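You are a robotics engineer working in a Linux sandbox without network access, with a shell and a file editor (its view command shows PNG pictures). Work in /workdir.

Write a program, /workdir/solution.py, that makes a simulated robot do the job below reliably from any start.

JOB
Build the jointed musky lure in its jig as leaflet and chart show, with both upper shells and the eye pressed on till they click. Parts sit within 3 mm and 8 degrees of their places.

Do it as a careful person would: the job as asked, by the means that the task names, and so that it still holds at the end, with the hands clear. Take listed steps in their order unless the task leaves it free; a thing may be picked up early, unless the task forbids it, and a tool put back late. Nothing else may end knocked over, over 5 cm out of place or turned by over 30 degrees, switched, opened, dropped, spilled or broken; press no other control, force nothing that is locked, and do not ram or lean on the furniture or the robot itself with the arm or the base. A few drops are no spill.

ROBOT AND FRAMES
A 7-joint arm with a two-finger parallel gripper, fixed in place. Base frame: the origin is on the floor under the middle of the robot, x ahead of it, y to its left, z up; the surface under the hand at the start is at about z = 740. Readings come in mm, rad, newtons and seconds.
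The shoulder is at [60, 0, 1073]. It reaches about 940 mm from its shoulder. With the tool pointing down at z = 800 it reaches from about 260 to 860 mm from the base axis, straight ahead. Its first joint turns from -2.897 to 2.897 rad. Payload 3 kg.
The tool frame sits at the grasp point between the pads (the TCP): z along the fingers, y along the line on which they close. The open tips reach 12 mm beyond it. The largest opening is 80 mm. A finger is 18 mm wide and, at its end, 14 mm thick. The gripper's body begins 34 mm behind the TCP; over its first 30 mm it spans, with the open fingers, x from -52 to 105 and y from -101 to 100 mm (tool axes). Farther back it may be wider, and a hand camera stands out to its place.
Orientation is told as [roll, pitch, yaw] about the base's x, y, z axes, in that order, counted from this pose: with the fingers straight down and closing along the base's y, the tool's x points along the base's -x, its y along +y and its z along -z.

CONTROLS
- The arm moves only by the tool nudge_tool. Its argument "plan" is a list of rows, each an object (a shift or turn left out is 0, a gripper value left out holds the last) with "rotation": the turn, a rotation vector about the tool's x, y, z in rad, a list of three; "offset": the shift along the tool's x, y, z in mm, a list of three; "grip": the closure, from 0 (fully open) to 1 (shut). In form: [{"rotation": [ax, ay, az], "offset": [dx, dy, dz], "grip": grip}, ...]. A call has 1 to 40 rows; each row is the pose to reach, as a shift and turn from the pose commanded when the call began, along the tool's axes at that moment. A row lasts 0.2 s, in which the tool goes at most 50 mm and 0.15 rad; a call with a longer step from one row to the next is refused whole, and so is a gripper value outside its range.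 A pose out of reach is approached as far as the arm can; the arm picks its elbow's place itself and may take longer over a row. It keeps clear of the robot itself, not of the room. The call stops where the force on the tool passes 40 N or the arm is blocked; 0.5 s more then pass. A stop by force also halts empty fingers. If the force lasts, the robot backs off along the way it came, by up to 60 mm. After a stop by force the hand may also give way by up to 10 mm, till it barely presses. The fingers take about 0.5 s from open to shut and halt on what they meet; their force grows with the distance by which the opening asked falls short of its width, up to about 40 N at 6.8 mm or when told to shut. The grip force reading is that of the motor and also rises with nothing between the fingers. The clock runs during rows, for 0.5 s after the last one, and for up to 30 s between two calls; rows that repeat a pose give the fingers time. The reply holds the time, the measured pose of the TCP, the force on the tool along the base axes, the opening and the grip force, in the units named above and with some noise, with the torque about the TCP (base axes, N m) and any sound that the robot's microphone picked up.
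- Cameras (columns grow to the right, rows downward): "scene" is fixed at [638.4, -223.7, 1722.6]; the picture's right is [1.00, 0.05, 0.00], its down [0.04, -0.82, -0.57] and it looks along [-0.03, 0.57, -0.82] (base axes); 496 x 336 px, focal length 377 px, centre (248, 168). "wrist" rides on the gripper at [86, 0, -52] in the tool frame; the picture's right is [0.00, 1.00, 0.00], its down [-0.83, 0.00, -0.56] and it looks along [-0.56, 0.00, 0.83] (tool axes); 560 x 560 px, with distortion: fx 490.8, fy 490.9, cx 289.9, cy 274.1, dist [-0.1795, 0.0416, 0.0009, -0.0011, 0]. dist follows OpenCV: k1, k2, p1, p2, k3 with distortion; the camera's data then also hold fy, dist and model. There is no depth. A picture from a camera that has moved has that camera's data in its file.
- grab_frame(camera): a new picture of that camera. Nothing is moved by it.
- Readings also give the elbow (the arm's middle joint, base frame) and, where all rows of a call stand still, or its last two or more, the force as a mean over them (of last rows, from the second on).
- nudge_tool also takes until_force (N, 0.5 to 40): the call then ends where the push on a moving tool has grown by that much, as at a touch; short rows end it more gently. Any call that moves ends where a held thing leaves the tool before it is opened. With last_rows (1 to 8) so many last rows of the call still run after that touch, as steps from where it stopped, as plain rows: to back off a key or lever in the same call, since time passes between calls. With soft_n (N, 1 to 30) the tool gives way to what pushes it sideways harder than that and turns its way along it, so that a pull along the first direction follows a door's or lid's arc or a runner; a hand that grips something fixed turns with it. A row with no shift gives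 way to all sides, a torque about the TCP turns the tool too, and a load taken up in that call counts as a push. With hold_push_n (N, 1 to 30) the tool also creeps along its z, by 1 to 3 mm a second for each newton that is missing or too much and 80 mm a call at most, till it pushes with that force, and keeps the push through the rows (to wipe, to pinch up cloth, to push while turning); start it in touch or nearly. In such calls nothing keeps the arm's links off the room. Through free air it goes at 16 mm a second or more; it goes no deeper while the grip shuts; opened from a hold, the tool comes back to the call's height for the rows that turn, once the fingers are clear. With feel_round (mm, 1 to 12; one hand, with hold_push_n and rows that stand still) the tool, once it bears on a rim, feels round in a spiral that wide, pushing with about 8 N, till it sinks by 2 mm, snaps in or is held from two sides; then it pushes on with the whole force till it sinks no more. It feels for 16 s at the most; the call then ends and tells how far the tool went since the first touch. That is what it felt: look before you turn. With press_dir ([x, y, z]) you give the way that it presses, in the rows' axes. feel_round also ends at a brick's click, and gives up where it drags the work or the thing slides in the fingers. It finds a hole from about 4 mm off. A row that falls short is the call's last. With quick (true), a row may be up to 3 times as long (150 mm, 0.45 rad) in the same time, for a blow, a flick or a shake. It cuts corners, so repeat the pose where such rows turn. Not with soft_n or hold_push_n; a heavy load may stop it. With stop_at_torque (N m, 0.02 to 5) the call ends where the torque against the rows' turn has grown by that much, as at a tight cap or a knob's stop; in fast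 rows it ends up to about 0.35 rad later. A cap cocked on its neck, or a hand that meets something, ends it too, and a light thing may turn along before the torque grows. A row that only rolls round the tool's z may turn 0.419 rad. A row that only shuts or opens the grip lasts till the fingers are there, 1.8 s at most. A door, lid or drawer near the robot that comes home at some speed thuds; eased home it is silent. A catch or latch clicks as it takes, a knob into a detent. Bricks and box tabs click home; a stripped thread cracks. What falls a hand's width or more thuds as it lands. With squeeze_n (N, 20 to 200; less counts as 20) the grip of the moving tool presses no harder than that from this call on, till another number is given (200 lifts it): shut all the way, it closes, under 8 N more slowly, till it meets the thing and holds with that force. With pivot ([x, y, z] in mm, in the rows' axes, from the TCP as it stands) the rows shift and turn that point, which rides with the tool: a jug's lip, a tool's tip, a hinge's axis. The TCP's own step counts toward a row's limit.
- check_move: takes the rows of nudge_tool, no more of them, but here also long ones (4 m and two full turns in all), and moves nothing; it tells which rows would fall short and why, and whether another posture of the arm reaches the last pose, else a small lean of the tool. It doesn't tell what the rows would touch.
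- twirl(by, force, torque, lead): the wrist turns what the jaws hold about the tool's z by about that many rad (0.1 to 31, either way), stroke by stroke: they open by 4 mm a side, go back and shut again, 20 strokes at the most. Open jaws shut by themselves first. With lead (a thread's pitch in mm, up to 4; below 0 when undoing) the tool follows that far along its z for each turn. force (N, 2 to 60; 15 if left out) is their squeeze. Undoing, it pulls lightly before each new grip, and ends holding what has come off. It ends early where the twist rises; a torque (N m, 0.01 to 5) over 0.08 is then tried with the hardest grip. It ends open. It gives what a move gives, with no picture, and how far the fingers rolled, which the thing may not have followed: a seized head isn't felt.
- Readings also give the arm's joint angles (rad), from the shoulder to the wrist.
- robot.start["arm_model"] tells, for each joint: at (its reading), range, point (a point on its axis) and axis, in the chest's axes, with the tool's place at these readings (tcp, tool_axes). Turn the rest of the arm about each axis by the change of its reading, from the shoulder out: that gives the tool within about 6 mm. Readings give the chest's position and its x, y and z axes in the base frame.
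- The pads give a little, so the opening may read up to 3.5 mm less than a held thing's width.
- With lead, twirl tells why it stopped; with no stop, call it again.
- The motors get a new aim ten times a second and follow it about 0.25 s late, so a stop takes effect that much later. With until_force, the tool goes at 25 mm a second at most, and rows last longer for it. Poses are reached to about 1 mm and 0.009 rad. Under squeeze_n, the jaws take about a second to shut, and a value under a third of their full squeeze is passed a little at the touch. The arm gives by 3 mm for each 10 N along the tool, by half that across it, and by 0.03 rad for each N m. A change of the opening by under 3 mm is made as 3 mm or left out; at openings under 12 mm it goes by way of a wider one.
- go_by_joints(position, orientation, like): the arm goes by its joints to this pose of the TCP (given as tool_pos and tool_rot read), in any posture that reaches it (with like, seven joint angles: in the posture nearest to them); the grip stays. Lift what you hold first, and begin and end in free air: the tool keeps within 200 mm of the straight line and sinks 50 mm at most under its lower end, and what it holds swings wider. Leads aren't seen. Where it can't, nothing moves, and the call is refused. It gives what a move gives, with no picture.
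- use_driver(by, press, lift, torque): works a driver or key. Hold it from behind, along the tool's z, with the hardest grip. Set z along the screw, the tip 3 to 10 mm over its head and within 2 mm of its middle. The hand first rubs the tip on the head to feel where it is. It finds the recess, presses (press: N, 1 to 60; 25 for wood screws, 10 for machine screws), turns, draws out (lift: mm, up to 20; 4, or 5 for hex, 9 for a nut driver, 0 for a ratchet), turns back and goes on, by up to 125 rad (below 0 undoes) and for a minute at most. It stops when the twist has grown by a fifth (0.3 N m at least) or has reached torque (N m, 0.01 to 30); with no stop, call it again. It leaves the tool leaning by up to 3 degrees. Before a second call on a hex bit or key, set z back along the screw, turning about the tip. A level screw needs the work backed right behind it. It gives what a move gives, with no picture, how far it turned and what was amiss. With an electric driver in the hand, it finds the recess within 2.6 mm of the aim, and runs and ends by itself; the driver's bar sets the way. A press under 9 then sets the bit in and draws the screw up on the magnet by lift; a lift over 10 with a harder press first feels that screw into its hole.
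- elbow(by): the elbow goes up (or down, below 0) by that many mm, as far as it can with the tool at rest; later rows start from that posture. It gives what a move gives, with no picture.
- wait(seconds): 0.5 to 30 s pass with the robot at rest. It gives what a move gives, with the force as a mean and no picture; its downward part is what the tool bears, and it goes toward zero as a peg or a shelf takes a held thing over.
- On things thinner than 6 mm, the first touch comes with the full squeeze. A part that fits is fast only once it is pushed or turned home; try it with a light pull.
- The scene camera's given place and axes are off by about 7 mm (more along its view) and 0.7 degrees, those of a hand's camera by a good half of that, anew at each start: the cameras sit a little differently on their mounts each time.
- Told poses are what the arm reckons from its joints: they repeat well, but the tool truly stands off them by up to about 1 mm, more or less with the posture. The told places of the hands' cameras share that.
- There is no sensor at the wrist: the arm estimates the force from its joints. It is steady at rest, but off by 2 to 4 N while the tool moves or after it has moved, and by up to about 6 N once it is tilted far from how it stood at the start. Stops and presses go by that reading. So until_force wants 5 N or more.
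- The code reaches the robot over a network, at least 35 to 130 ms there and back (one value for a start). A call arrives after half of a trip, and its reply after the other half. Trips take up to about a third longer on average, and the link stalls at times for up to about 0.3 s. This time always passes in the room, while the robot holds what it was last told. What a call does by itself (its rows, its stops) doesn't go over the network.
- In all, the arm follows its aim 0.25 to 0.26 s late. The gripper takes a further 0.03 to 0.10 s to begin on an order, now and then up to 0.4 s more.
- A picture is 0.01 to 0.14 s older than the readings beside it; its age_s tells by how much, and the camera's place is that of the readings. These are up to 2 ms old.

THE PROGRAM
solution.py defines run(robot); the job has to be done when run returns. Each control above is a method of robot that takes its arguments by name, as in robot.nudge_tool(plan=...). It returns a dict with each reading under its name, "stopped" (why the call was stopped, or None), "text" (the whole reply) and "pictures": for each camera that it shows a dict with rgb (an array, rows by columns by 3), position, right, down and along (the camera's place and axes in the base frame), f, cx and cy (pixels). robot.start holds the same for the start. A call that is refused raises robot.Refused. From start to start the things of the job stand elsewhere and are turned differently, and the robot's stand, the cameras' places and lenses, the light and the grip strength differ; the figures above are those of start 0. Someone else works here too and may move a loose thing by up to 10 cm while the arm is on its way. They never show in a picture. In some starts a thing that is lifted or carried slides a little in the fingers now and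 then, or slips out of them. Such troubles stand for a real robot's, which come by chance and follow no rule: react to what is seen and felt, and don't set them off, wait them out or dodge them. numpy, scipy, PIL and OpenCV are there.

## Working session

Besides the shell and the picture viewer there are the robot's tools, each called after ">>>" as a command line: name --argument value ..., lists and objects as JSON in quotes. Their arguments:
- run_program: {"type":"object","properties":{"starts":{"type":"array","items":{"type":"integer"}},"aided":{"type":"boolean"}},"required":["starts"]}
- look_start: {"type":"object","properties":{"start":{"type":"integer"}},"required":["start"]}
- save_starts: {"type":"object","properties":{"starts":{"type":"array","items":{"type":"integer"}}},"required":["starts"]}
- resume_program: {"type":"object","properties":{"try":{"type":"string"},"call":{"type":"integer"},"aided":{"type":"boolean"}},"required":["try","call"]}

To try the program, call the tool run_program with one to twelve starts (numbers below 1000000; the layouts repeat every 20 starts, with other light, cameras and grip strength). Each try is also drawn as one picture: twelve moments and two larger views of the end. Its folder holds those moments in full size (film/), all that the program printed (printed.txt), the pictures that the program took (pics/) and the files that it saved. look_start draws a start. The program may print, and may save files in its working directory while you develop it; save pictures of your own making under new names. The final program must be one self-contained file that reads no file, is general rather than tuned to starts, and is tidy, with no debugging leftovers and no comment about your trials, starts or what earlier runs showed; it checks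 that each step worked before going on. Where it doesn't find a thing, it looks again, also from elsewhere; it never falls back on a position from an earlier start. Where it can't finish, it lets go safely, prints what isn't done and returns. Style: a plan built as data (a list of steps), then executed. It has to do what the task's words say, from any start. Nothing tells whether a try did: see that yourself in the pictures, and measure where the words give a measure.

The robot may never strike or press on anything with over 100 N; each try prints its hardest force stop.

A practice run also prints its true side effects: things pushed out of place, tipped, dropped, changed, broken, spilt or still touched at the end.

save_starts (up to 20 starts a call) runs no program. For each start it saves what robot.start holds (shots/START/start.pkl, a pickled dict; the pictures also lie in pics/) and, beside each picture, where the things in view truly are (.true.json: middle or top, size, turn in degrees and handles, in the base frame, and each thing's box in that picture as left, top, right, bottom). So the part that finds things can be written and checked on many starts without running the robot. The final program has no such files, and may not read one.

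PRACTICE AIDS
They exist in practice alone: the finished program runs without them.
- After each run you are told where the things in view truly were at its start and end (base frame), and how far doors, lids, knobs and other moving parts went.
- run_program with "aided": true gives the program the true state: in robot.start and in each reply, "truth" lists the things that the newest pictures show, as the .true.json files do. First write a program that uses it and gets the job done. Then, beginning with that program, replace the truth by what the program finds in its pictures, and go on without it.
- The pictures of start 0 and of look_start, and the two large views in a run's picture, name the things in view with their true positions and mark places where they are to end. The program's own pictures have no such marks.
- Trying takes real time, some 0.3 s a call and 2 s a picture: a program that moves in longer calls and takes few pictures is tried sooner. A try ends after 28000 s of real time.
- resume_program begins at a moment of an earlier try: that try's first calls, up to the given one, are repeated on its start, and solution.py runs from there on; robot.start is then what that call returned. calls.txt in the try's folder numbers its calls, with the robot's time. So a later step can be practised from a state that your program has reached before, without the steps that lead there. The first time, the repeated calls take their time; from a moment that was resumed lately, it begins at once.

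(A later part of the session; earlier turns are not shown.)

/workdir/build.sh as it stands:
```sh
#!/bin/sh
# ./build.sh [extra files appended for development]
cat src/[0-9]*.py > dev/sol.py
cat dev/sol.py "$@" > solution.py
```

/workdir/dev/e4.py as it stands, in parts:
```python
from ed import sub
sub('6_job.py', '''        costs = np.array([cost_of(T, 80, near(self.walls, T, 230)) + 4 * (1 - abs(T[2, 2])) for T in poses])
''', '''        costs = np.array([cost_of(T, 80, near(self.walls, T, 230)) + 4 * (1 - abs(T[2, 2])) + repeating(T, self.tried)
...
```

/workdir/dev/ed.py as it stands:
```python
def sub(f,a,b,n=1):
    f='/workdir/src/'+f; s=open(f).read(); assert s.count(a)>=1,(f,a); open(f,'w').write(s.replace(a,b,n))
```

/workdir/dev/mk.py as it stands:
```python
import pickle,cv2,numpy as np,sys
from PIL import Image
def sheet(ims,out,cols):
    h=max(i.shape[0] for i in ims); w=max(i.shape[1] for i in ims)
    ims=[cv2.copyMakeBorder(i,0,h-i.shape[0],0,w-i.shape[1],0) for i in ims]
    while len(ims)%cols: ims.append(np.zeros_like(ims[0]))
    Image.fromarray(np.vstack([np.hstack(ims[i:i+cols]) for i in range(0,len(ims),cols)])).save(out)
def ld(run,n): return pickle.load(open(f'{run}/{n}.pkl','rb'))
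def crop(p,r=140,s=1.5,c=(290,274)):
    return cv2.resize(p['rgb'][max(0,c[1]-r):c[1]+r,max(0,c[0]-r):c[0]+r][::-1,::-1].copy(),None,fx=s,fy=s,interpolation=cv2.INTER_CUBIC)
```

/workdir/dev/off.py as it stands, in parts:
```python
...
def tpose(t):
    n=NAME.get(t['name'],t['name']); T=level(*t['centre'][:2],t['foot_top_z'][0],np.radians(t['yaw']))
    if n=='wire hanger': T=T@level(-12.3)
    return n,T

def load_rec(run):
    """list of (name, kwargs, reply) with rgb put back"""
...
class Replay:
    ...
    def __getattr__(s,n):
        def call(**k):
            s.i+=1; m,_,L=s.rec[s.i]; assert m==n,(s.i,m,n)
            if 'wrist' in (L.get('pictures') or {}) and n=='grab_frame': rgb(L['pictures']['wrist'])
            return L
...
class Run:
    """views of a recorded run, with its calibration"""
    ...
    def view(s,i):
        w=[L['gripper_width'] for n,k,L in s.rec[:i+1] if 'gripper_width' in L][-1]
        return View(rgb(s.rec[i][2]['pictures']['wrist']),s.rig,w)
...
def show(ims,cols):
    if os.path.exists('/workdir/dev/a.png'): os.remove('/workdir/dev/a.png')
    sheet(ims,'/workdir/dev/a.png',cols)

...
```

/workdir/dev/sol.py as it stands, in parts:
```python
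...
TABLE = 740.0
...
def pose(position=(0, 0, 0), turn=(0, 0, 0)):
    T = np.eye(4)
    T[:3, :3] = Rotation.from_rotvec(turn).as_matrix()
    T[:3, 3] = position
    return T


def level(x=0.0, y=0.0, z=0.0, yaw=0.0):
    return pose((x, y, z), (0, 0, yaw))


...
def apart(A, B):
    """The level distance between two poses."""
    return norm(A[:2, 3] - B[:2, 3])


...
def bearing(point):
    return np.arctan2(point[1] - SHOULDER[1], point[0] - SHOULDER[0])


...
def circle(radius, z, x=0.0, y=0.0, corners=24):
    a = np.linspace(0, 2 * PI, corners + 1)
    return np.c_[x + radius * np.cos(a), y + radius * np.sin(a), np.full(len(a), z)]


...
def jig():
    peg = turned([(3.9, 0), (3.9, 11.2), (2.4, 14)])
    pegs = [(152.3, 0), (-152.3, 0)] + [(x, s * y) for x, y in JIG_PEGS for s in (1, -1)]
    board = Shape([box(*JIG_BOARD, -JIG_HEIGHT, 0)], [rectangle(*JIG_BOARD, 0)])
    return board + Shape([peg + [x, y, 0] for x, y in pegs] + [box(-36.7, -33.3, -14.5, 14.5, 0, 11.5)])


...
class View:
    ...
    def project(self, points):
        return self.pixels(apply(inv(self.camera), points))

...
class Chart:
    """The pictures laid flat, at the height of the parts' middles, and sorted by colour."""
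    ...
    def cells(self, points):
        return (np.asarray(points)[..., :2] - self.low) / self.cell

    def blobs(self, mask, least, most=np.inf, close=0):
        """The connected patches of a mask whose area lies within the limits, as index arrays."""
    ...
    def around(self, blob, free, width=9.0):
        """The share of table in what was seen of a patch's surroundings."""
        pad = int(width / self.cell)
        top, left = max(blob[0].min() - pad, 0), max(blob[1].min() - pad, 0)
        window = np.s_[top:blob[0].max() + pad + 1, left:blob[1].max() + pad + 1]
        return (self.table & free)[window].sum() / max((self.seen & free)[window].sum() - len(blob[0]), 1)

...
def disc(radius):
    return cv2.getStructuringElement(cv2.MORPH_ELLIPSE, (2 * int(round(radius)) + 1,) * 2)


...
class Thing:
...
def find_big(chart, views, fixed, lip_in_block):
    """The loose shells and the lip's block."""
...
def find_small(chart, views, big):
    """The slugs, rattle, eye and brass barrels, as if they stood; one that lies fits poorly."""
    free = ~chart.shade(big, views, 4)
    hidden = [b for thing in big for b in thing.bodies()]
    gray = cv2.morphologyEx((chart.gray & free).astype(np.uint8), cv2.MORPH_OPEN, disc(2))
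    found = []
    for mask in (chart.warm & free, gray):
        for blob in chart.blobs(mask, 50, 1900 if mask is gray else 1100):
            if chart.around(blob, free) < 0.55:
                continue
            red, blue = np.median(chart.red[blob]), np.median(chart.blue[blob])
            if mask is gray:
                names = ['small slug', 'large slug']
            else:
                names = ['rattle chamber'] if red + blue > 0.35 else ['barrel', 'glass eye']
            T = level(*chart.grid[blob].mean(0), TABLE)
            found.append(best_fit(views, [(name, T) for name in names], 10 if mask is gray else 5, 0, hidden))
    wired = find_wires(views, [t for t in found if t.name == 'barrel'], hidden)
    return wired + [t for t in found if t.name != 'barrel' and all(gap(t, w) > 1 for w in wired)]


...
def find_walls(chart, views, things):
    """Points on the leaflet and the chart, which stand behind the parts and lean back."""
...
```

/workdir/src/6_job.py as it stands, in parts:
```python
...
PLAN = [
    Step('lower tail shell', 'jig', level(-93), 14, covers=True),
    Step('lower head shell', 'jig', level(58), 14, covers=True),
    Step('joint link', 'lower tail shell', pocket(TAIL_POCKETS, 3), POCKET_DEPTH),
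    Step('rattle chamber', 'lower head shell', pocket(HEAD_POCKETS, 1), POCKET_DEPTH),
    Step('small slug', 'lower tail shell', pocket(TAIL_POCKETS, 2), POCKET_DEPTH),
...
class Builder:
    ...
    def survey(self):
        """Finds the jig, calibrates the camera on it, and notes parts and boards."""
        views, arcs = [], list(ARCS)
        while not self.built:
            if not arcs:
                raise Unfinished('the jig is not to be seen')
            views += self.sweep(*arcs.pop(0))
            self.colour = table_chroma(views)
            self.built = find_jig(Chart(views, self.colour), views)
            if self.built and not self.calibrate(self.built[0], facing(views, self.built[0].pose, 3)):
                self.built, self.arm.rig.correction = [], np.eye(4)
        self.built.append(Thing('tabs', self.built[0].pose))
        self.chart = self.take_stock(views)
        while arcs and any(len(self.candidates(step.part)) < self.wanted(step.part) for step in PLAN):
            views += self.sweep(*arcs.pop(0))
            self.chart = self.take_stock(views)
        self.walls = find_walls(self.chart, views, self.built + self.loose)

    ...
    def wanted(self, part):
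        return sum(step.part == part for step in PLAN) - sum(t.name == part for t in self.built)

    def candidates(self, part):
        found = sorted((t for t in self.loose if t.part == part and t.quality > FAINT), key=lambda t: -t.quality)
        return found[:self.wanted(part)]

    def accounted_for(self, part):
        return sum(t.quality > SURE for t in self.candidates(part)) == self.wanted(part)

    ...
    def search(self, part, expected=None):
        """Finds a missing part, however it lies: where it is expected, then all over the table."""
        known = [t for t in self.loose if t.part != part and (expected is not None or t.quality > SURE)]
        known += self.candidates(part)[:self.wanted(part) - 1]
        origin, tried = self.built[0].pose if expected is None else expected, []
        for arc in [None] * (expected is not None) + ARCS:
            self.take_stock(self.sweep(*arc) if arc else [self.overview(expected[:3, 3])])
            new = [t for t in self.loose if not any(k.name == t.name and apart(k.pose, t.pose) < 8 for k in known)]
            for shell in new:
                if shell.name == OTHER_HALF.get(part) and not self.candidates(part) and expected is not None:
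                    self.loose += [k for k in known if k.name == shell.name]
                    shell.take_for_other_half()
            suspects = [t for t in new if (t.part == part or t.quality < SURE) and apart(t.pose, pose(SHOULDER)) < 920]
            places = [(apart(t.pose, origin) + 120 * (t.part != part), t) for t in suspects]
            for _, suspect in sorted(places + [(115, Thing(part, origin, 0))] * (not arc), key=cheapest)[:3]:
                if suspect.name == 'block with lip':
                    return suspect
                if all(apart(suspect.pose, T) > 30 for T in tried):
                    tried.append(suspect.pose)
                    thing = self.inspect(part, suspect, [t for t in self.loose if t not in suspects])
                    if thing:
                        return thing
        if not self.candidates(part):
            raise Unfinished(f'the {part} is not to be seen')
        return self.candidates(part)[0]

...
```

```bash
cd /workdir && cat > dev/t90.py <<'E'
from off import *
R=Run('043_start140')
P=np.array([729,464,750.])
ims=[]
for i in range(165,234):
    if R.rec[i][0]!='grab_frame': continue
    v=R.view(i); px=v.project([P])[0]
    if 0<px[0]<560 and 0<px[1]<560:
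        im=np.clip(v.image*1.25,0,255).astype(np.uint8).copy()
        cv2.circle(im,tuple(map(int,px)),30,(0,255,255),1)
        im=im[::-1,::-1].copy(); cv2.putText(im,str(i),(10,30),0,1,(255,0,0),2)
        ims.append(cv2.resize(im,(420,420)))
print(len(ims)); show(ims[:12],4)
E
cd dev && python3 t90.py
```

```text
9
```

View /workdir/dev/a.png

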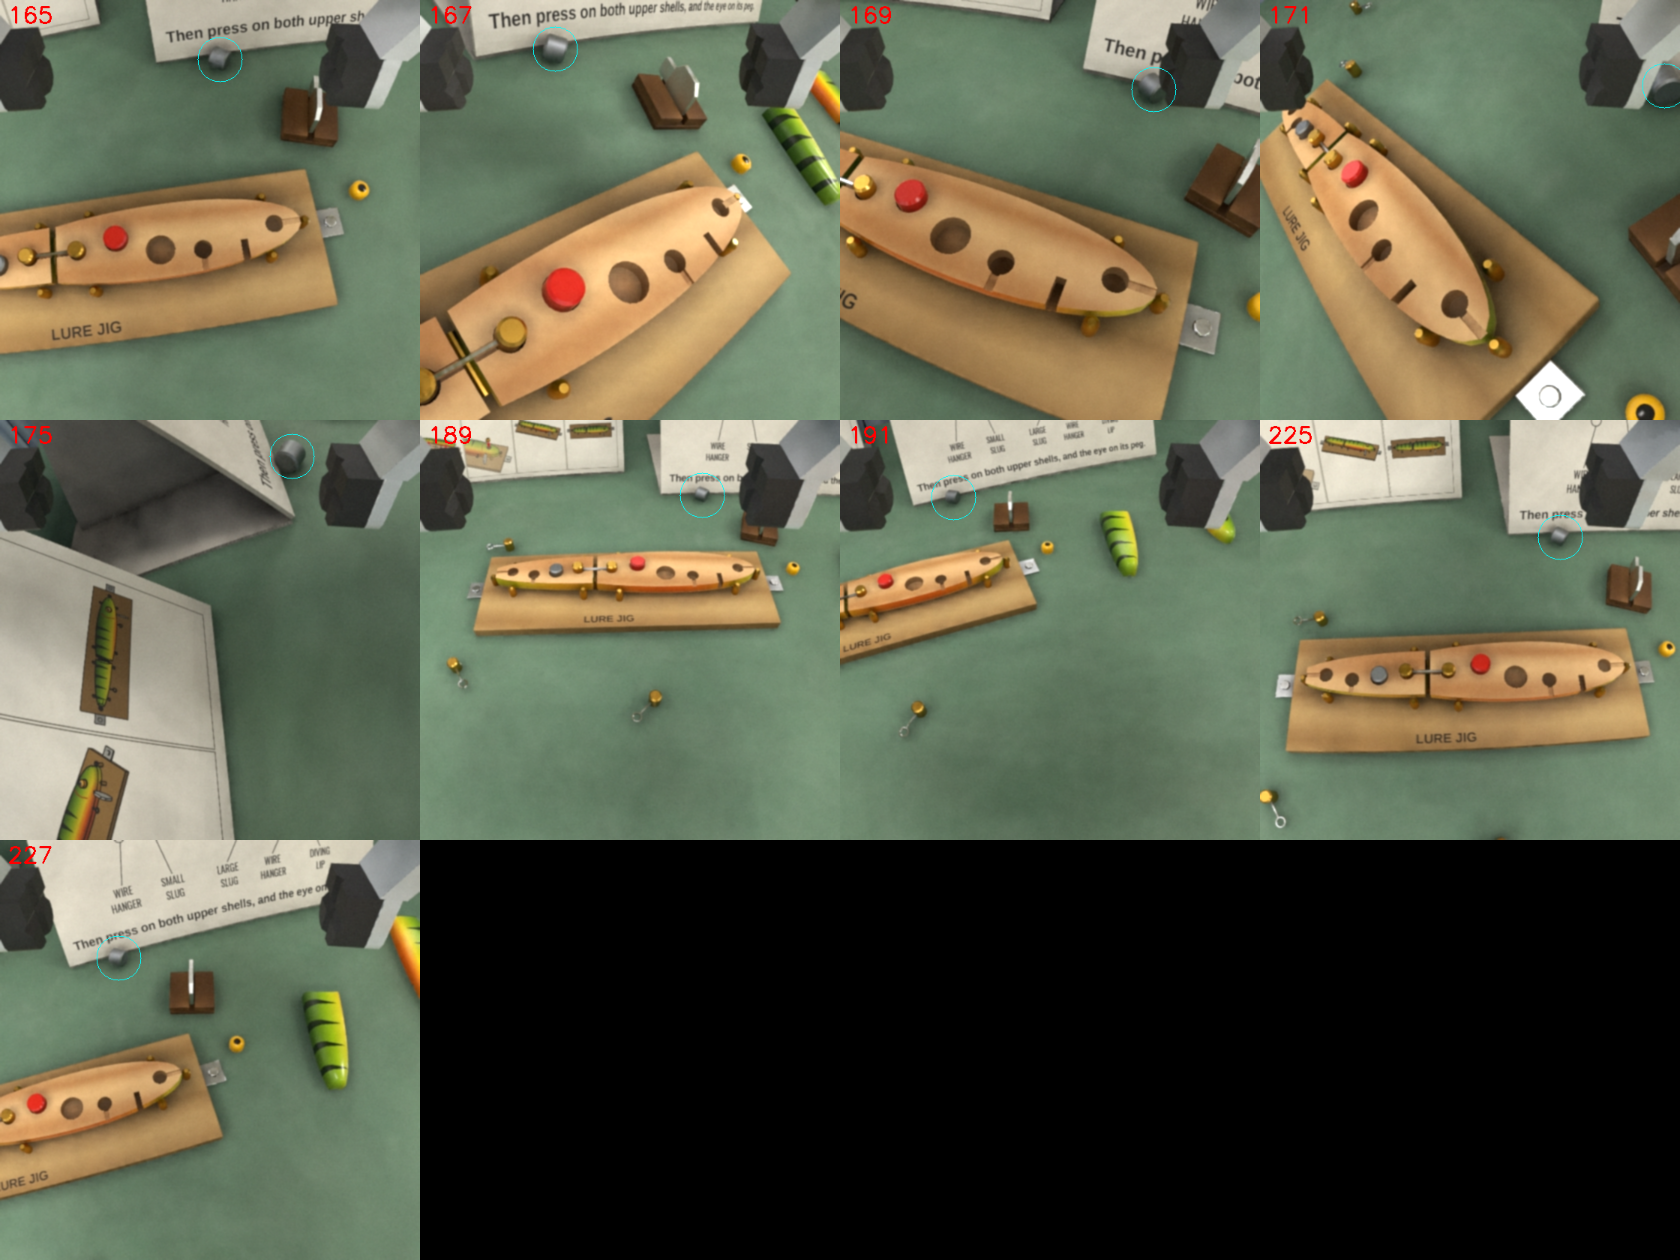

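```bash
cd /workdir && cat > dev/t91.py <<'E'
from off import *
R=Run('043_start140')
ims=[]
for idx in ([165],[183,185,187,189,191,193,195],[217,219,221,223,225,227,229,231,233]):
    views=[R.view(i) for i in idx]
    c=Chart(views,R.colour)
    # brightness
    tot=np.zeros(c.seen.shape+(3,),np.float32)
    x,y=c.cells([729,464]).astype(int); w=np.s_[y-70:y+70,x-70:x+70]
    m=np.dstack([c.warm*255,c.table*255,c.gray*255]).astype(np.uint8)[w]
    ims.append(cv2.resize(m,(420,420),interpolation=0))
    ims.append(cv2.resize(np.dstack([np.clip(128+400*(c.blue-c.red)[w],0,255)]*3).astype(np.uint8),(420,420),interpolation=0))
    print(idx,'slug',c.red[y-2:y+3,x-2:x+3].mean(),c.blue[y-2:y+3,x-2:x+3].mean(),'board',c.red[y+15:y+20,x+15:x+20].mean(),c.blue[y+15:y+20,x+15:x+20].mean())
show(ims,4)
E
cd dev && python3 t91.py
```

```text
[165] slug 0.15889809 0.1908724 board 0.22629078 0.10645357
[183, 185, 187, 189, 191, 193, 195] slug 0.13943753 0.16251785 board 0.22465746 0.11382019
[217, 219, 221, 223, 225, 227, 229, 231, 233] slug 0.14484976 0.16153 board 0.22424267 0.11371374
```

View /workdir/dev/a.png

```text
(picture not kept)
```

```bash
cd /workdir && cat src/5_room.py
```

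```text
# ---------------------------------------------------------------- room for the hand, and grasps

def surface(shape, spacing=2.5):
    """Points on the top of each body of a shape, its edge included."""
    points = []
    for body in shape.bodies:
        hull = cv2.convexHull(body[:, :2].astype(np.float32))
        low, high = body[:, :2].min(0), body[:, :2].max(0)
        grid = np.stack(np.meshgrid(*(np.arange(a, b, 2 * spacing) for a, b in zip(low, high))), -1).reshape(-1, 2)
        inner = [p for p in grid if cv2.pointPolygonTest(hull, tuple(p), False) > 0]
        flat = np.vstack([dotted(np.vstack([hull[:, 0], hull[:1, 0]]), spacing)] + inner)
        points.append(np.c_[flat, np.full(len(flat), body[:, 2].max())])
    return np.vstack(points)


def dotted(line, spacing):
    run = np.r_[0, np.cumsum(norm(np.diff(line, axis=0), axis=1))]
    at = np.linspace(0, run[-1], int(run[-1] / spacing) + 2)
    return np.array([np.interp(at, run, a) for a in line.T]).T


SURFACES = {name: surface(shape) for name, shape in SHAPES.items()}
WIRES = {'wire hanger': np.vstack([dotted(l, 2) for l in HANGER_WIRE.lines]) + [0, 0, 0.6],
         'joint link': np.vstack([dotted(l, 2) for l in wire(-12, 12).lines]) + [0, 0, 1]}
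NO_POINTS = np.zeros((0, 3))
BOARDS_LEAN = 0.5


def solid(things):
    """Points on the upper sides of things."""
    points = [NO_POINTS]
    for thing in things:
        sides = thing.shape.bodies if tilt_of(thing.pose) > 0.2 else []
        points.append(apply(thing.pose, np.vstack([SURFACES[thing.name], WIRES.get(thing.name, NO_POINTS), *sides])))
    return np.vstack(points)


def find_walls(chart, views, things):
    """Points on the leaflet and the chart, which stand behind the parts and lean back."""
    standing = (chart.seen & ~chart.table & ~chart.shade(things, views, 8)).astype(np.uint8)
    standing = cv2.morphologyEx(cv2.morphologyEx(standing, cv2.MORPH_CLOSE, disc(2)), cv2.MORPH_OPEN, disc(16))
    radii, points = np.arange(600.0, 1100.0, 2), [NO_POINTS]
    for azimuth in np.arange(-PI, PI, 0.008):
        hits = radii[lookup(standing, chart.cells(polar(azimuth, radii, radii).T), cv2.INTER_NEAREST) > 0]
        points += [polar(azimuth, foot + BOARDS_LEAN * h, TABLE + h) for foot in hits[:1] for h in range(8, 260, 14)]
    return np.vstack(points)


def fingertip_height(T, opening):
    return T[2, 3] + TIP * T[2, 2] - 9 * abs(T[2, 0]) - (opening / 2 + 14) * abs(T[2, 1])


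def clearance(T, opening, points):
    """The room beside the fingers and the hand's body, among the points that they don't pass over."""
    high = points[:, 2] > fingertip_height(T, opening) - 0.3
    x, y, z = apply(inv(T), points).T
    fingers = np.maximum(abs(x) - 9, abs(y) - opening / 2 - 14 - np.clip(-4 - z, 0, 32))
    body = np.minimum(np.maximum(abs(x) - 52, abs(y) - 101), np.maximum(abs(x - 55) - 55, abs(y) - 55))
    behind = z < -30 - np.clip((x - 74) / 1.4, 0, 22) - np.clip((-44 - x) / 0.7, 0, 10)
    return min(fingers[high & (z < TIP + 0.3)].min(initial=99), body[behind].min(initial=99))


HAND_CORNERS = np.array([[-51, 0, -44], [105, 0, -56], [0, 101, -34], [0, -101, -34]], float)


@dataclass
class Grasp:
    tool: np.ndarray      # the tool's pose in the part's frame
    width: float
    opening: float
    cost: float = 0.0
    direct: bool = True   # whether the part can go straight to its place in this grasp


def make_grasp(name, spot, tip, yaw, pitch, margin=2.5):
    """The middle of the fingertips' edge at `tip` above a spot of the part; None if they don't fit.

    The shut fingers keep `margin` away from a wire; below 0, they may push it aside by so much.
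    """
    T = tool_pose((*spot, tip), yaw, pitch) @ pose((0, 0, -TIP))
    top = SURFACES[name]
    x, y, z = apply(inv(T), np.vstack([top, top * [1, 1, 0] + [0, 0, tip]])).T
    pinched = y[(abs(x) < 9) & (z < TIP + 4)]
    width = np.ptp(pinched)
    if width > 70:
        return None
    T = T @ pose((0, (pinched.min() + pinched.max()) / 2, 0))
    opening = min(80.0, width + (22 if width > 30 else 16))
    wires = WIRES.get(name, NO_POINTS)
    wires = wires[abs(apply(inv(T), wires)[:, 1]) > width / 2 - margin]
    if clearance(T, opening, wires + [0, 0, 1.2]) < 1:
        return None
    over_ring = clearance(T, opening, wires[wires[:, 0] > 20] + [0, 0, 4]) < 0
    return Grasp(T, width, opening, 6 * abs(pitch) + 3 * over_ring)


def tilted_tip(tip, pitch):
    """The height for the middle of the fingertips' edge that leaves its low corner at `tip`."""
    return tip + 9 * abs(np.sin(pitch))


ALONG, ACROSS = [0.0, PI], [PI / 2, -PI / 2]

# Where a part is taken to be set in: the spot, the fingertips' height and the hand's yaws on it.
HOLDS = {
    'lower tail shell': ((8, 0), 4.0, ALONG),
    'lower head shell': ((-12, 0), 4.0, ALONG),
    'upper tail shell': ((8, 0), 2.5, ALONG),
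    'upper head shell': ((-10, 0), 2.5, ALONG),
    'joint link': ((0, 0), 10.2, ACROSS),
    'wire hanger': ((0, 0), 11.4, np.radians([s * a for a in (8, 25, 42, 53, 65, 90, 115, 127, 138, 155, 172) for s in (1, -1)])),
    'rattle chamber': ((0, 0), 10.0, ALL_ROUND),
    'small slug': ((0, 0), 10.0, ALL_ROUND),
    'large slug': ((0, 0), 10.0, ALL_ROUND),
    'glass eye': ((0, 0), 3.0, ALL_ROUND),
    'diving lip': ((0, -7), 24.0, ACROSS),
}


@cache
def direct_grasps(name):
    spot, tip, yaws = HOLDS[name]
    grasps = []
    pitches = np.radians([0, 5, -5, 10, -10] + ([15, -15, 22, -22, 30] if name == 'diving lip' else []))
    for yaw in yaws:
        for pitch in pitches:
            grasp = make_grasp(name, spot, tilted_tip(tip - 0.5 * bool(pitch), pitch), yaw, pitch)
            if grasp:
                # The camera has to see the hanger's ring and the lip's blade.
                away = {'wire hanger': 2 * max(0, np.cos(yaw) - 0.3), 'diving lip': 2 * (yaw < 0)}
                grasp.cost += away.get(name, 0)
                grasps += [grasp, narrowed(grasp)]
    return grasps


def fetching_holds(name):
    """Spots along a part, the hand's yaws on it, and costs. A shell turns into line as long as both pads meet its sides."""
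    if 'shell' not in name:
        return [(x, yaw, abs(x) / 25) for x in ((-19, 19) if name == 'joint link' else (0,)) for yaw in ALL_ROUND]
    outline, holds = HEAD if 'head' in name else TAIL, []
    for x, yaw in product(np.linspace(-0.72, 0.72, 9) * outline[0][-1], ALL_ROUND):
        askew = np.arcsin(abs(np.sin(yaw)))
        if askew < 1.1 and abs(x) + np.interp(x, *outline) * np.tan(askew) + 9 / np.cos(askew) < outline[0][-1] + 2:
            holds.append((x, yaw, abs(x) / 25 + 6 * askew))
    return holds


@cache
def fetching_grasps(name):
    """Grasps that only serve to bring a part to where it can be taken well."""
    if name == 'diving lip':
        return [replace(grasp, direct=False) for grasp in direct_grasps(name)]
    grasps = []
    pitches = np.radians([0, 10, -10, 15, -15, 20, -20, 25, -25, 30, -30, 35, 40])
    for (x, yaw, cost), pitch in product(fetching_holds(name), pitches):
        for tip in [tilted_tip(2.0, pitch)] + [11.2 + abs(pitch)] * (name in SEATED):
            grasp = make_grasp(name, (x, 0), tip, yaw, pitch, margin=-1)
            if grasp and grasp.cost + cost < 9:
                grasp = replace(grasp, cost=grasp.cost + cost + (tip > 10), direct=False)
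                grasps += [grasp, narrowed(grasp)]
    return grasps


def pinch_lines(thing):
    """Where opposite faces of a part can be pinched, in its frame: a point, a direction, the width and a cost."""
    x, y, z = np.eye(3)
    if 'shell' in thing.name:
        outline, height = HEAD if 'head' in thing.name else TAIL, 4 if 'upper' in thing.name else SEAM - 4
        spots = np.linspace(0.9, -0.6, 7) * outline[0][0]
        widths = 2 * np.interp(spots[:, None] + [-13, 0, 13], *outline)   # the pads meet the widest place within their span
        return [((at, 0, height), y, w.max(), abs(at) / 40 + np.ptp(w) / 10) for at, w in zip(spots, widths)]
    if thing.name == 'diving lip':
        upper = 1.5 * np.sign(thing.pose[2, 0])
        return ([((upper, 0, h), y, 48, 0) for h in (14.5, 18, 21.5)] + [((upper, -8, 18), z, 36, 0)]
                + [((0, at, h), x, 4, 0) for at, h in ((-7, 8), (-7, 28), (-15, 18), (15, 18))])
    if thing.name == 'joint link':
        return [((0, 0, 8), x, 50, 0)] + [((at, 0, 8), *line, 1) for at in (-19, 19) for line in ((y, 12), (z, 16))]
    width = np.ptp(thing.shape.bodies[0][:, 0])
    flat = np.arctan2(*thing.pose[2, 1::-1]) + PI / 2
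    heights = (4,) if thing.name == 'glass eye' else (4.5, 8, 11.5)
    lines = [((0, 0, h), level(yaw=flat + turn)[:3, 0], width, 0) for turn in ALL_ROUND[:12:2] for h in heights]
    if thing.name != 'glass eye':
        lines.append(((0, 0, 8), z, 16, 0))
    return lines + [((12, 0, 8), x, 36, 1)] * (thing.name == 'wire hanger')


RIGHTING_PITCHES = (-0.59, -0.45, -0.3, -0.15, 0, 0.25, 0.5, 0.74, 0.92)
PAD_SPOTS = list(product((-5.5, 0, 5.5), (8.5, 6, 3))) + [(-7.2, 10.2), (0, 10), (7.2, 10.2)]


def righting_grasps(thing):
    """Pinches on a part as it lies, costed by how safely it can be stood up from them."""
    own, grasps = apply(thing.pose, np.vstack(thing.shape.bodies + [WIRES.get(thing.name, NO_POINTS)])), []
    for (point, direction, width, cost), side in product(pinch_lines(thing), (1, -1)):
        axis, opening = side * thing.pose[:3, :3] @ direction, min(80, width + 16)
        slope, yaw = np.arcsin(np.clip(axis[2], -1, 1)), np.arctan2(-axis[0], axis[1])
        rolls = {round(slope - np.clip(slope, -lean, lean), 2) for lean in (0, 0.3, 0.6)}
        for roll, pitch, (aside, depth) in product(rolls, RIGHTING_PITCHES, PAD_SPOTS):
            T = tool_pose(apply(thing.pose, point), yaw, 0, roll) @ pose(turn=(0, pitch, 0)) @ pose((aside, 0, -depth))
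            if abs(roll) > 0.6 or fingertip_height(T, opening) < TABLE + 0.7:
                continue
            _, y, z = apply(inv(T), own).T
            if clearance(T, opening, own[(abs(y) > width / 2 + 3) | (z < -25)]) > 1:
                tool = inv(thing.pose) @ T
                doubt = 8 * abs(slope - roll) + 4 / (9 - abs(aside)) + 4 / (TIP - depth)
                grasp = Grasp(tool, width, opening, cost + doubt + standing(thing.name, tool)[0], direct=False)
                grasps += [grasp, narrowed(grasp)]
    return grasps


STANDING_POSES = np.array([tool_pose((0, 0, 0), 0, pitch) for pitch in np.radians(np.arange(-34, 81))])
TOPPLING_TILTS = {'diving lip': 0.1, 'wire hanger': 0.28}


def standing(name, tool):
    """How to stand a part on the table with the tool so on it: the risk, and both poses over the spot."""
    tools = STANDING_POSES
    parts = np.concatenate([tools @ inv(T @ tool) for T in (np.eye(4), FLIPS.get(name, np.eye(4)))])
    foot = (parts[:, 2, :3] @ np.vstack(SHAPES[name].bodies).T).min(1) + parts[:, 2, 3]
    hand = np.minimum((tools[:, 2, :3] @ HAND_CORNERS.T).min(1) - 3, TIP * tools[:, 2, 2] - 9 * abs(tools[:, 2, 0]) - 1)
    hand, tilt = np.tile(hand, 2), tilt_of(parts)
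    drop = np.maximum(foot - hand, 0)
    topples = 1 - np.exp(-((tilt + drop / 100) / TOPPLING_TILTS.get(name, 0.5)) ** 2)
    overturns = 1 / (1 + np.exp((1.8 - tilt) / 0.06))
    falls = tilt if 'shell' in name else np.minimum(tilt, abs(tilt - PI / 2))
    risk = 12 * (topples + overturns) + 5 * falls + drop / 5 + 2 * np.tile(abs(tools[:, 2, 0]), 2)
    best = risk.argmin()
    over = level(*-parts[best, :2, 3], -min(foot[best], hand[best]))
    return risk[best], over @ tools[best % len(tools)], level(yaw=yaw_of(parts[best]))


def indirect_grasps(thing):
    tilt = tilt_of(thing.pose)
    return (fetching_grasps(thing.part) if tilt < 0.45 else []) + (righting_grasps(thing) if thing.fallen else [])


def narrowed(grasp):
    return replace(grasp, opening=grasp.width + 7, cost=grasp.cost + 1.5)


def cost_of(T, opening, points):
    """How badly a tool pose suits the arm and fits among the points; infinite if it doesn't."""
    cost = strain(T)
    if cost == np.inf or apply(T, HAND_CORNERS)[:, 2].min() < TABLE + 2.5 or fingertip_height(T, opening) < TABLE + 0.7:
        return np.inf
    room = clearance(T, opening, points)
    return np.inf if room < 1 else cost + max(0, 8 - room) ** 2 / 10


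def repeating(T, tried):
    """The cost of going once more to a tool pose that has not helped before."""
    return 3 * sum(apart(T, old) < 15 and angle_between(T, old) < 0.5 for old in tried)


def top_spots(thing):
    """Points on top of a part on which the fingertips can bear, the middle first, and the top's normals there."""
    own, faces = thing.shape.bodies[0], ConvexHull(thing.bodies()[0]).equations
    faces = faces[faces[:, 2] > 0.01]
    offsets = np.array(list(product(steps_within(3) * np.ptp(own[:, 0]) / 7.5, (0, 8, -8), [0])))
    flat = apply(thing.pose, (own.min(0) + own.max(0)) / 2 + offsets[:None if 'shell' in thing.name else 1])[:, :2]
    heights = -(flat @ faces[:, :2].T + faces[:, 3]) / faces[:, 2]
    return np.c_[flat, heights.min(1)], faces[heights.argmin(1), :3]


def best_drag(thing, points, tried):
    """The pose of shut fingers on top of a part, and the move that draws it into the open; None if there is none.

    The pads' edge takes a part along better than the flat fingertips do, and it slides off a top that falls ahead of it.
    """
    in_the_way = cKDTree(points[points[:, 2] > thing.bodies()[0][:, 2].min() + 1.5, :2].tolist() + [SHOULDER[:2]])
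    own, (spots, normals) = solid([thing])[:, :2], top_spots(thing)

    def badness(move):
        room = [min(in_the_way.query(own + share * move[:2])[0].min(), 25) for share in np.linspace(0.15, 1, 6)]
        return max(0, norm((spots[0] + move - SHOULDER)[:2]) - 760) / 4 + norm(move) / 25 - np.mean(room) - 3 * min(room)

    def cost(T):
        return cost_of(raised(T, -1), 0, points) + apart(T, pose(spots[0])) / 20 + 3 * abs(abs(T[2, 0]) - 0.35) + repeating(T, tried)

    touches = [(0, 0), (0, 7), (0, -7), (0.35, 9), (0.7, 9), (-0.3, -9), (-0.55, -9)]
    choices = list(product(range(len(spots)), ALL_ROUND, touches, (0, 11, -11)))
    poses = [tool_pose(spots[i], yaw, pitch) @ pose((x, y, -TIP)) for i, yaw, (pitch, x), y in choices]
    costs = np.array([cost(T) + abs(choice[3]) / 8 for T, choice in zip(poses, choices)])
    for move in sorted((length * level(yaw=yaw)[:3, 0] for length in (50, 90) for yaw in ALL_ROUND), key=badness)[:12]:
        fall = np.maximum(normals @ move / norm(move), 0)[[choice[0] for choice in choices]]
        for i in np.argsort(costs + 15 * fall)[:min(60, np.isfinite(costs).sum())]:
            if all(cost_of(pose(share * move) @ raised(poses[i], -1), 0, points) < np.inf for share in (0.3, 0.6, 1)):
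                return poses[i], move
    return None


def near(points, T, radius=190):
    return points[norm(points[:, :2] - T[:2, 3], axis=1) < radius]
```

```bash
cd /workdir && cp -r src dev/src_043 && cat dev/k.py dev/exp10.py && cat dev/ed.py && ls runs | wc -l && nproc && df -h /workdir | tail -1
```

```text
MIDDLE, DONE, UPTO, LOST = 0.98, 11, 12, (762, 232, -1)


# ---- development only: resumed with the first DONE steps built and the next part lost near LOST
def dev_run(robot):
    b = Builder.__new__(Builder); b.arm = arm = Arm(robot)
    b.middle, b.colour, b.chart, b.built, b.loose, b.walls, b.held, b.width = MIDDLE, None, None, [], [], NO_POINTS, None, 0.0
    b.source = b.lost = None; b.tried = []; b.lip_in_block = DONE <= 10; b.clicks = 0
    arm.line(raised(arm.tool, 60))
    stock = b.take_stock
    def first_stock(views):
        if len(b.built) == 2:
            for step in PLAN[:DONE]: b.built.append(Thing(step.part, b.place_of(step), step=step))
        return stock(views)
    b.take_stock = first_stock
    wanted = b.wanted; b.wanted = lambda part: 0
    b.survey(); b.wanted = wanted
    if LOST:
        b.loose = [t for t in b.loose if t.part != PLAN[DONE].part]
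        b.lost = Thing(PLAN[DONE].part, level(*LOST[:2], TABLE, LOST[2]))
    try:
        for step in PLAN[DONE:UPTO]:
            dbg('=====', step.part); b.carry_out(step)
    except Exception as e:
        dbg(__import__('traceback').format_exc()); print('Stopped', e)
    b.withdraw()
def sub(f,a,b,n=1):
    f='/workdir/src/'+f; s=open(f).read(); assert s.count(a)>=1,(f,a); open(f,'w').write(s.replace(a,b,n))
203
2
/dev/vda        252G  9.6G   72G  12% /
```

```bash
cd /workdir/dev && cat > e140.py <<'E'
from ed import sub
sub('3_find.py', """    gray = cv2.morphologyEx((chart.gray & free).astype(np.uint8), cv2.MORPH_OPEN, disc(2))
    found = []
    for mask in (chart.warm & free, gray):
        for blob in chart.blobs(mask, 50, 1900 if mask is gray else 1100):
            if chart.around(blob, free) < 0.55:
                continue
""", """    gray = cv2.morphologyEx((chart.gray & free).astype(np.uint8), cv2.MORPH_OPEN, disc(2))
    for board in chart.blobs(gray, 1900):   # a slug that lies against a board is bluer than that
        hue = (chart.blue - chart.red)[board]
        gray[board] = hue > np.median(hue) + 0.07
    gray, found = cv2.morphologyEx(gray, cv2.MORPH_OPEN, disc(2)), []
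    for mask in (chart.warm & free, gray):
        for blob in chart.blobs(mask, 50, 1900 if mask is gray else 1100):
            if chart.around(blob, free) < (0.3 if mask is gray else 0.55):
                continue
""")
E
python3 e140.py && cat > t92.py <<'E'
from off import *
import sol
R=Run('043_start140')
for idx in ([165],[183,185,187,189,191,193,195],[197,199,201,203,205,207],[217,219,221,223,225,227,229,231,233]):
    views=[R.view(i) for i in idx]
    c=Chart(views,R.colour)
    built=[Thing('jig',R.jig),Thing('tabs',R.jig),Thing('lower tail shell',R.jig@level(-93)),Thing('lower head shell',R.jig@level(58))]
    big=find_big(c,views,built,True)
    print(idx,[(t.name,t.pose[:2,3].round(),round(t.quality,2)) for t in find_small(c,views,built+big) if 'slug' in t.name])
E
python3 t92.py; cat > t93.py <<'E'
"""gray finds in recorded surveys, against the truth"""
from off import *
import sol
for run in sys.argv[1:]:
    try: R=Run(run)
    except Exception as e: print(run,'skip',e); continue
    idx=[i for i,(n,k,L) in enumerate(R.rec) if n=='grab_frame'][:7]
    views=[R.view(i) for i in idx]
    c=Chart(views,R.colour)
    built=[Thing('jig',R.jig),Thing('tabs',R.jig)]
    big=find_big(c,views,built,True)
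    tr=[tpose(t) for i in idx for t in R.rec[i][2].get('truth') or []]
    out=[]
    for t in find_small(c,views,built+big):
        if 'slug' in t.name:
            d=min([apart(t.pose,T) for n,T in tr if n==t.name],default=999)
            out.append(('ok %.2f'%t.quality) if d<4 else (t.name,t.pose[:2,3].round().tolist(),round(t.quality,2)))
    print(run,out,flush=True)
E
time python3 t93.py $(cd ../runs; ls -d 043_* 042_* 033_* 031_*)
```

```text
[165] [('small slug', array([726., 465.]), 0.42), ('large slug', array([694., 615.]), 0.17)]
[183, 185, 187, 189, 191, 193, 195] [('large slug', array([731., 466.]), 0.57)]
[197, 199, 201, 203, 205, 207] [('small slug', array([351.,  54.]), 0.2), ('small slug', array([119., 284.]), 0.16)]
[217, 219, 221, 223, 225, 227, 229, 231, 233] [('small slug', array([725., 465.]), 0.54), ('large slug', array([  99., 1067.]), 0.33)]
031_start100 ['ok 0.74', 'ok 0.81']
031_start101 ['ok 0.83', 'ok 0.86']
031_start102 [('large slug', [1127.0, 42.0], 0.17), 'ok 0.82', 'ok 0.70', ('large slug', [721.0, 782.0], 0.25)]
031_start103 ['ok 0.78', 'ok 0.61', ('large slug', [587.0, 877.0], 0.4)]
031_start104 ['ok 0.85', 'ok 0.87', ('large slug', [115.0, 1050.0], 0.15)]
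031_start105 ['ok 0.67', 'ok 0.67', ('small slug', [943.0, 377.0], 0.22), ('small slug', [864.0, 434.0], 0.27), ('large slug', [833.0, 453.0], 0.25), ('small slug', [792.0, 486.0], 0.34), ('small slug', [302.0, 884.0], 0.3), ('small slug', [278.0, 904.0], 0.29), ('small slug', [255.0, 924.0], 0.3), ('small slug', [-91.0, 1012.0], 0.36)]
031_start106 ['ok 0.86', 'ok 0.87']
031_start95 ['ok 0.72', 'ok 0.83']
033_start120 ['ok 0.82', 'ok 0.90']
033_start121 ['ok 0.83', 'ok 0.84']
033_start122 ['ok 0.83', 'ok 0.69']
033_start123 ['ok 0.80', 'ok 0.67', ('large slug', [532.0, 913.0], 0.42)]
033_start124 [('small slug', [1115.0, -37.0], 0.28), 'ok 0.84', 'ok 0.83']
033_start125 ['ok 0.66', 'ok 0.63', ('small slug', [456.0, 939.0], 0.31)]
033_start126 ['ok 0.82', 'ok 0.82', ('small slug', [757.0, 682.0], 0.37)]
033_start127 ['ok 0.81', 'ok 0.73', ('small slug', [343.0, 785.0], 0.44)]
033_start128 ['ok 0.83', 'ok 0.88', ('small slug', [-259.0, 678.0], 0.2)]
033_start129 ['ok 0.88', 'ok 0.86', ('large slug', [-68.0, 1036.0], 0.1)]
033_start130 ['ok 0.83', 'ok 0.81', ('small slug', [923.0, 683.0], 0.35), ('large slug', [-171.0, 698.0], 0.19), ('small slug', [604.0, 844.0], 0.34), ('large slug', [165.0, 1029.0], 0.2)]
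033_start2000 ['ok 0.76', 'ok 0.82', ('small slug', [85.0, 1043.0], 0.24)]
042_start131 ['ok 0.70', 'ok 0.82', ('small slug', [130.0, 1058.0], 0.14)]
042_start132 [('small slug', [1052.0, -172.0], 0.26), 'ok 0.81', 'ok 0.71', ('small slug', [431.0, 708.0], 0.37), ('large slug', [556.0, 896.0], 0.41)]
042_start133 ['ok 0.83', 'ok 0.82', ('small slug', [443.0, 987.0], 0.53)]
042_start134 ['ok 0.84', 'ok 0.56']
043_start135 ['ok 0.68', 'ok 0.80', ('small slug', [114.0, 1049.0], 0.14)]
043_start136 ['ok 0.82', 'ok 0.84', ('large slug', [-210.0, 610.0], 0.26), ('small slug', [-214.0, 680.0], 0.36)]
043_start137 ['ok 0.73', 'ok 0.64', ('large slug', [667.0, 789.0], 0.27), ('small slug', [153.0, 1049.0], 0.18)]
043_start138 ['ok 0.77']
043_start139 ['ok 0.81', 'ok 0.82']
043_start140 ['ok 0.73', 'ok 0.79']
043_start141 ['ok 0.84', 'ok 0.86', ('small slug', [759.0, 727.0], 0.36), ('small slug', [771.0, 738.0], 0.3), ('small slug', [519.0, 912.0], 0.21)]
043_start142 ['ok 0.83', 'ok 0.71']
real	1m36.179s
user	1m36.144s
sys	0m0.930s
```

```bash
cd /workdir && mv src src_new && cp -r dev/src_043 src && cd dev && python3 t93.py $(cd ../runs; ls -d 043_* 042_* 033_* 031_*); cd .. && rm -r src && mv src_new src
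```

```text
031_start100 ['ok 0.74', 'ok 0.81']
031_start101 ['ok 0.83', 'ok 0.86']
031_start102 [('large slug', [1127.0, 42.0], 0.17), 'ok 0.82', 'ok 0.70']
031_start103 ['ok 0.78', 'ok 0.61']
031_start104 ['ok 0.85', 'ok 0.87', ('large slug', [115.0, 1050.0], 0.15)]
031_start105 ['ok 0.67', 'ok 0.67', ('small slug', [-91.0, 1012.0], 0.36)]
031_start106 ['ok 0.86', 'ok 0.87']
031_start95 ['ok 0.72', 'ok 0.83']
033_start120 ['ok 0.82', 'ok 0.90']
033_start121 ['ok 0.83', 'ok 0.84']
033_start122 ['ok 0.83', 'ok 0.69']
033_start123 ['ok 0.80', 'ok 0.67']
033_start124 [('small slug', [1115.0, -37.0], 0.28), 'ok 0.84', 'ok 0.83']
033_start125 ['ok 0.66', 'ok 0.63']
033_start126 ['ok 0.82', 'ok 0.82']
033_start127 ['ok 0.81', 'ok 0.73', ('small slug', [343.0, 785.0], 0.44)]
033_start128 ['ok 0.83', 'ok 0.88', ('small slug', [-259.0, 678.0], 0.2)]
033_start129 ['ok 0.88', 'ok 0.86', ('large slug', [-68.0, 1036.0], 0.1)]
033_start130 ['ok 0.83', 'ok 0.81', ('small slug', [923.0, 683.0], 0.35), ('large slug', [-171.0, 698.0], 0.19), ('large slug', [165.0, 1029.0], 0.2)]
033_start2000 ['ok 0.76', 'ok 0.82', ('small slug', [85.0, 1043.0], 0.24)]
042_start131 ['ok 0.70', 'ok 0.82', ('small slug', [130.0, 1058.0], 0.14)]
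042_start132 [('small slug', [1052.0, -172.0], 0.26), 'ok 0.81', 'ok 0.71', ('small slug', [431.0, 708.0], 0.37)]
042_start133 ['ok 0.83', 'ok 0.82']
042_start134 ['ok 0.84', 'ok 0.56']
043_start135 ['ok 0.68', 'ok 0.80', ('small slug', [114.0, 1049.0], 0.14)]
043_start136 ['ok 0.82', 'ok 0.84', ('small slug', [-214.0, 680.0], 0.36)]
043_start137 ['ok 0.73', 'ok 0.64', ('small slug', [153.0, 1049.0], 0.18)]
043_start138 ['ok 0.77']
043_start139 ['ok 0.81', 'ok 0.82']
043_start140 ['ok 0.73', 'ok 0.79']
043_start141 ['ok 0.84', 'ok 0.86']
043_start142 ['ok 0.83', 'ok 0.71']
```

```bash
cd /workdir/dev && cat > e141.py <<'E'
from ed import sub
sub('6_job.py', """        while arcs and any(len(self.candidates(step.part)) < self.wanted(step.part) for step in PLAN):
""", """        while arcs and not all(self.accounted_for(step.part) for step in PLAN):
""")
sub('6_job.py', """find_walls(self.chart, views, self.built + self.loose)""", """find_walls(self.chart, views, self.built + [t for t in self.loose if 'slug' not in t.name])""")
sub('6_job.py', """key=cheapest)[:3]:""", """key=cheapest)[:4]:""")
E
python3 e141.py; python3 - <<'E'
import sys; sys.path.insert(0,'/workdir/dev')
from off import *
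r=load_rec('/workdir/runs/043_start140'); s=r[0][2]['pictures']['scene']
eye,al=np.array(s['position']),np.array(s['along']); print(bearing(eye+al*(TABLE-eye[2])/al[2]))
E
sed -n 160,170p ../runs/043_start140/calls.txt | cut -c1-100
```

```text
0.7564055996834816
160 264.5 s nudge_tool
161 265.7 s nudge_tool
162 268.4 s nudge_tool
163 269.8 s nudge_tool
164 272.0 s nudge_tool
165 272.1 s grab_frame
166 275.0 s nudge_tool
167 275.1 s grab_frame
168 278.4 s nudge_tool
169 278.4 s grab_frame
170 281.1 s nudge_tool
```

```bash
cd /workdir && printf '\nMIDDLE, DONE, UPTO, LOST = 0.756, 5, 6, (601, 398, 0)\n' > dev/k.py && ./build.sh dev/k.py dev/exp10.py dev/dbg.py
```

```text
(no output)
```

>>> resume_program --try "043_start140" --call 165 --aided true

```text
start 140: the program ran to its end; ended at 1045 s after 275 calls; force stops 0; side effects: none; picture: runs/044_start140/film.png
truly, at the start (base frame, mm): lower head shell middle [226.0, 548.0, 749.0], turned 112.0 degrees; lower tail shell middle [282.0, 738.0, 749.0], turned -143.0 degrees; wire hanger middle [426.0, 308.0, 748.0], turned -179.0 degrees; wire hanger middle [462.0, 592.0, 748.0], turned 138.0 degrees; wire hanger middle [440.0, 723.0, 748.0], turned -25.0 degrees; wire hanger middle [320.0, 469.0, 748.0], turned -102.0 degrees; joint link middle [399.0, 369.0, 748.0], turned 31.0 degrees; large ballast slug middle [804.0, 343.0, 748.0], turned -142.0 degrees; small ballast slug middle [565.0, 252.0, 748.0], turned 121.0 degrees; rattle chamber middle [571.0, 518.0, 748.0], turned -151.0 degrees; diving lip middle [731.0, 366.0, 763.0], turned -62.0 degrees; upper head shell middle [897.0, 125.0, 751.0], turned -146.0 degrees; upper tail shell middle [744.0, 210.0, 749.0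], turned 29.0 degrees; glass eye middle [693.0, 294.0, 745.0], turned 48.0 degrees
truly, at the end (base frame, mm): lower head shell middle [567.0, 387.0, 761.0], turned -45.0 degrees; lower tail shell middle [462.0, 494.0, 761.0], turned -45.0 degrees; wire hanger middle [426.0, 308.0, 748.0], turned -179.0 degrees; wire hanger middle [462.0, 592.0, 748.0], turned 138.0 degrees; wire hanger middle [440.0, 723.0, 748.0], turned -25.0 degrees; wire hanger middle [320.0, 469.0, 748.0], turned -102.0 degrees; joint link middle [503.0, 454.0, 769.0], turned -46.0 degrees; large ballast slug middle [729.0, 464.0, 750.0], turned -171.0 degrees; small ballast slug middle [470.0, 482.0, 769.0], turned 167.0 degrees; rattle chamber middle [540.0, 423.0, 769.0], turned -136.0 degrees; diving lip middle [730.0, 367.0, 763.0], turned -61.0 degrees; upper head shell middle [897.0, 125.0, 751.0], turned -146.0 degrees; upper tail shell middle [744.0, 210.0, 749.0], turned 29.0 degrees; glass eye middle [693.0, 294.0, 745.0], turned 48.0 degrees; slotted block middle [726.0, 365.0, 747.0], turned -61.0 degrees; lure chart middle [913.0, 440.0, 873.0], turned -43.0 degrees
Trying again: there was no room to take the large slug.
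Trying again: there was no room to take the large slug.
Trying again: there was no room to take the large slug.
Trying again: there was no room to take the large slug.
Trying again: there was no room to take the large slug.
Trying again: there was no room to take the large slug.
Trying again: there was no room to take the large slug.
Trying again: there was no room to take the large slug.
Trying again: there was no room to take the large slug.
Trying again: there was no room to take the large slug.
Trying again: there was no room to take the large slug.
Trying again: there was no room to take the large slug.
Trying again: there was no room to take the large slug.
Trying again: there was no room to take the large slug.
Trying again: there was no room to take the large slug.
Trying again: there was no room to take the large slug.
Trying again: there was no room to take the large slug.
Trying again: there was no room to take the large slug.
Trying again: there was no room to take the large slug.
Trying again: there was no room to take the large slug.
Stopped the large slug could not be set in
```

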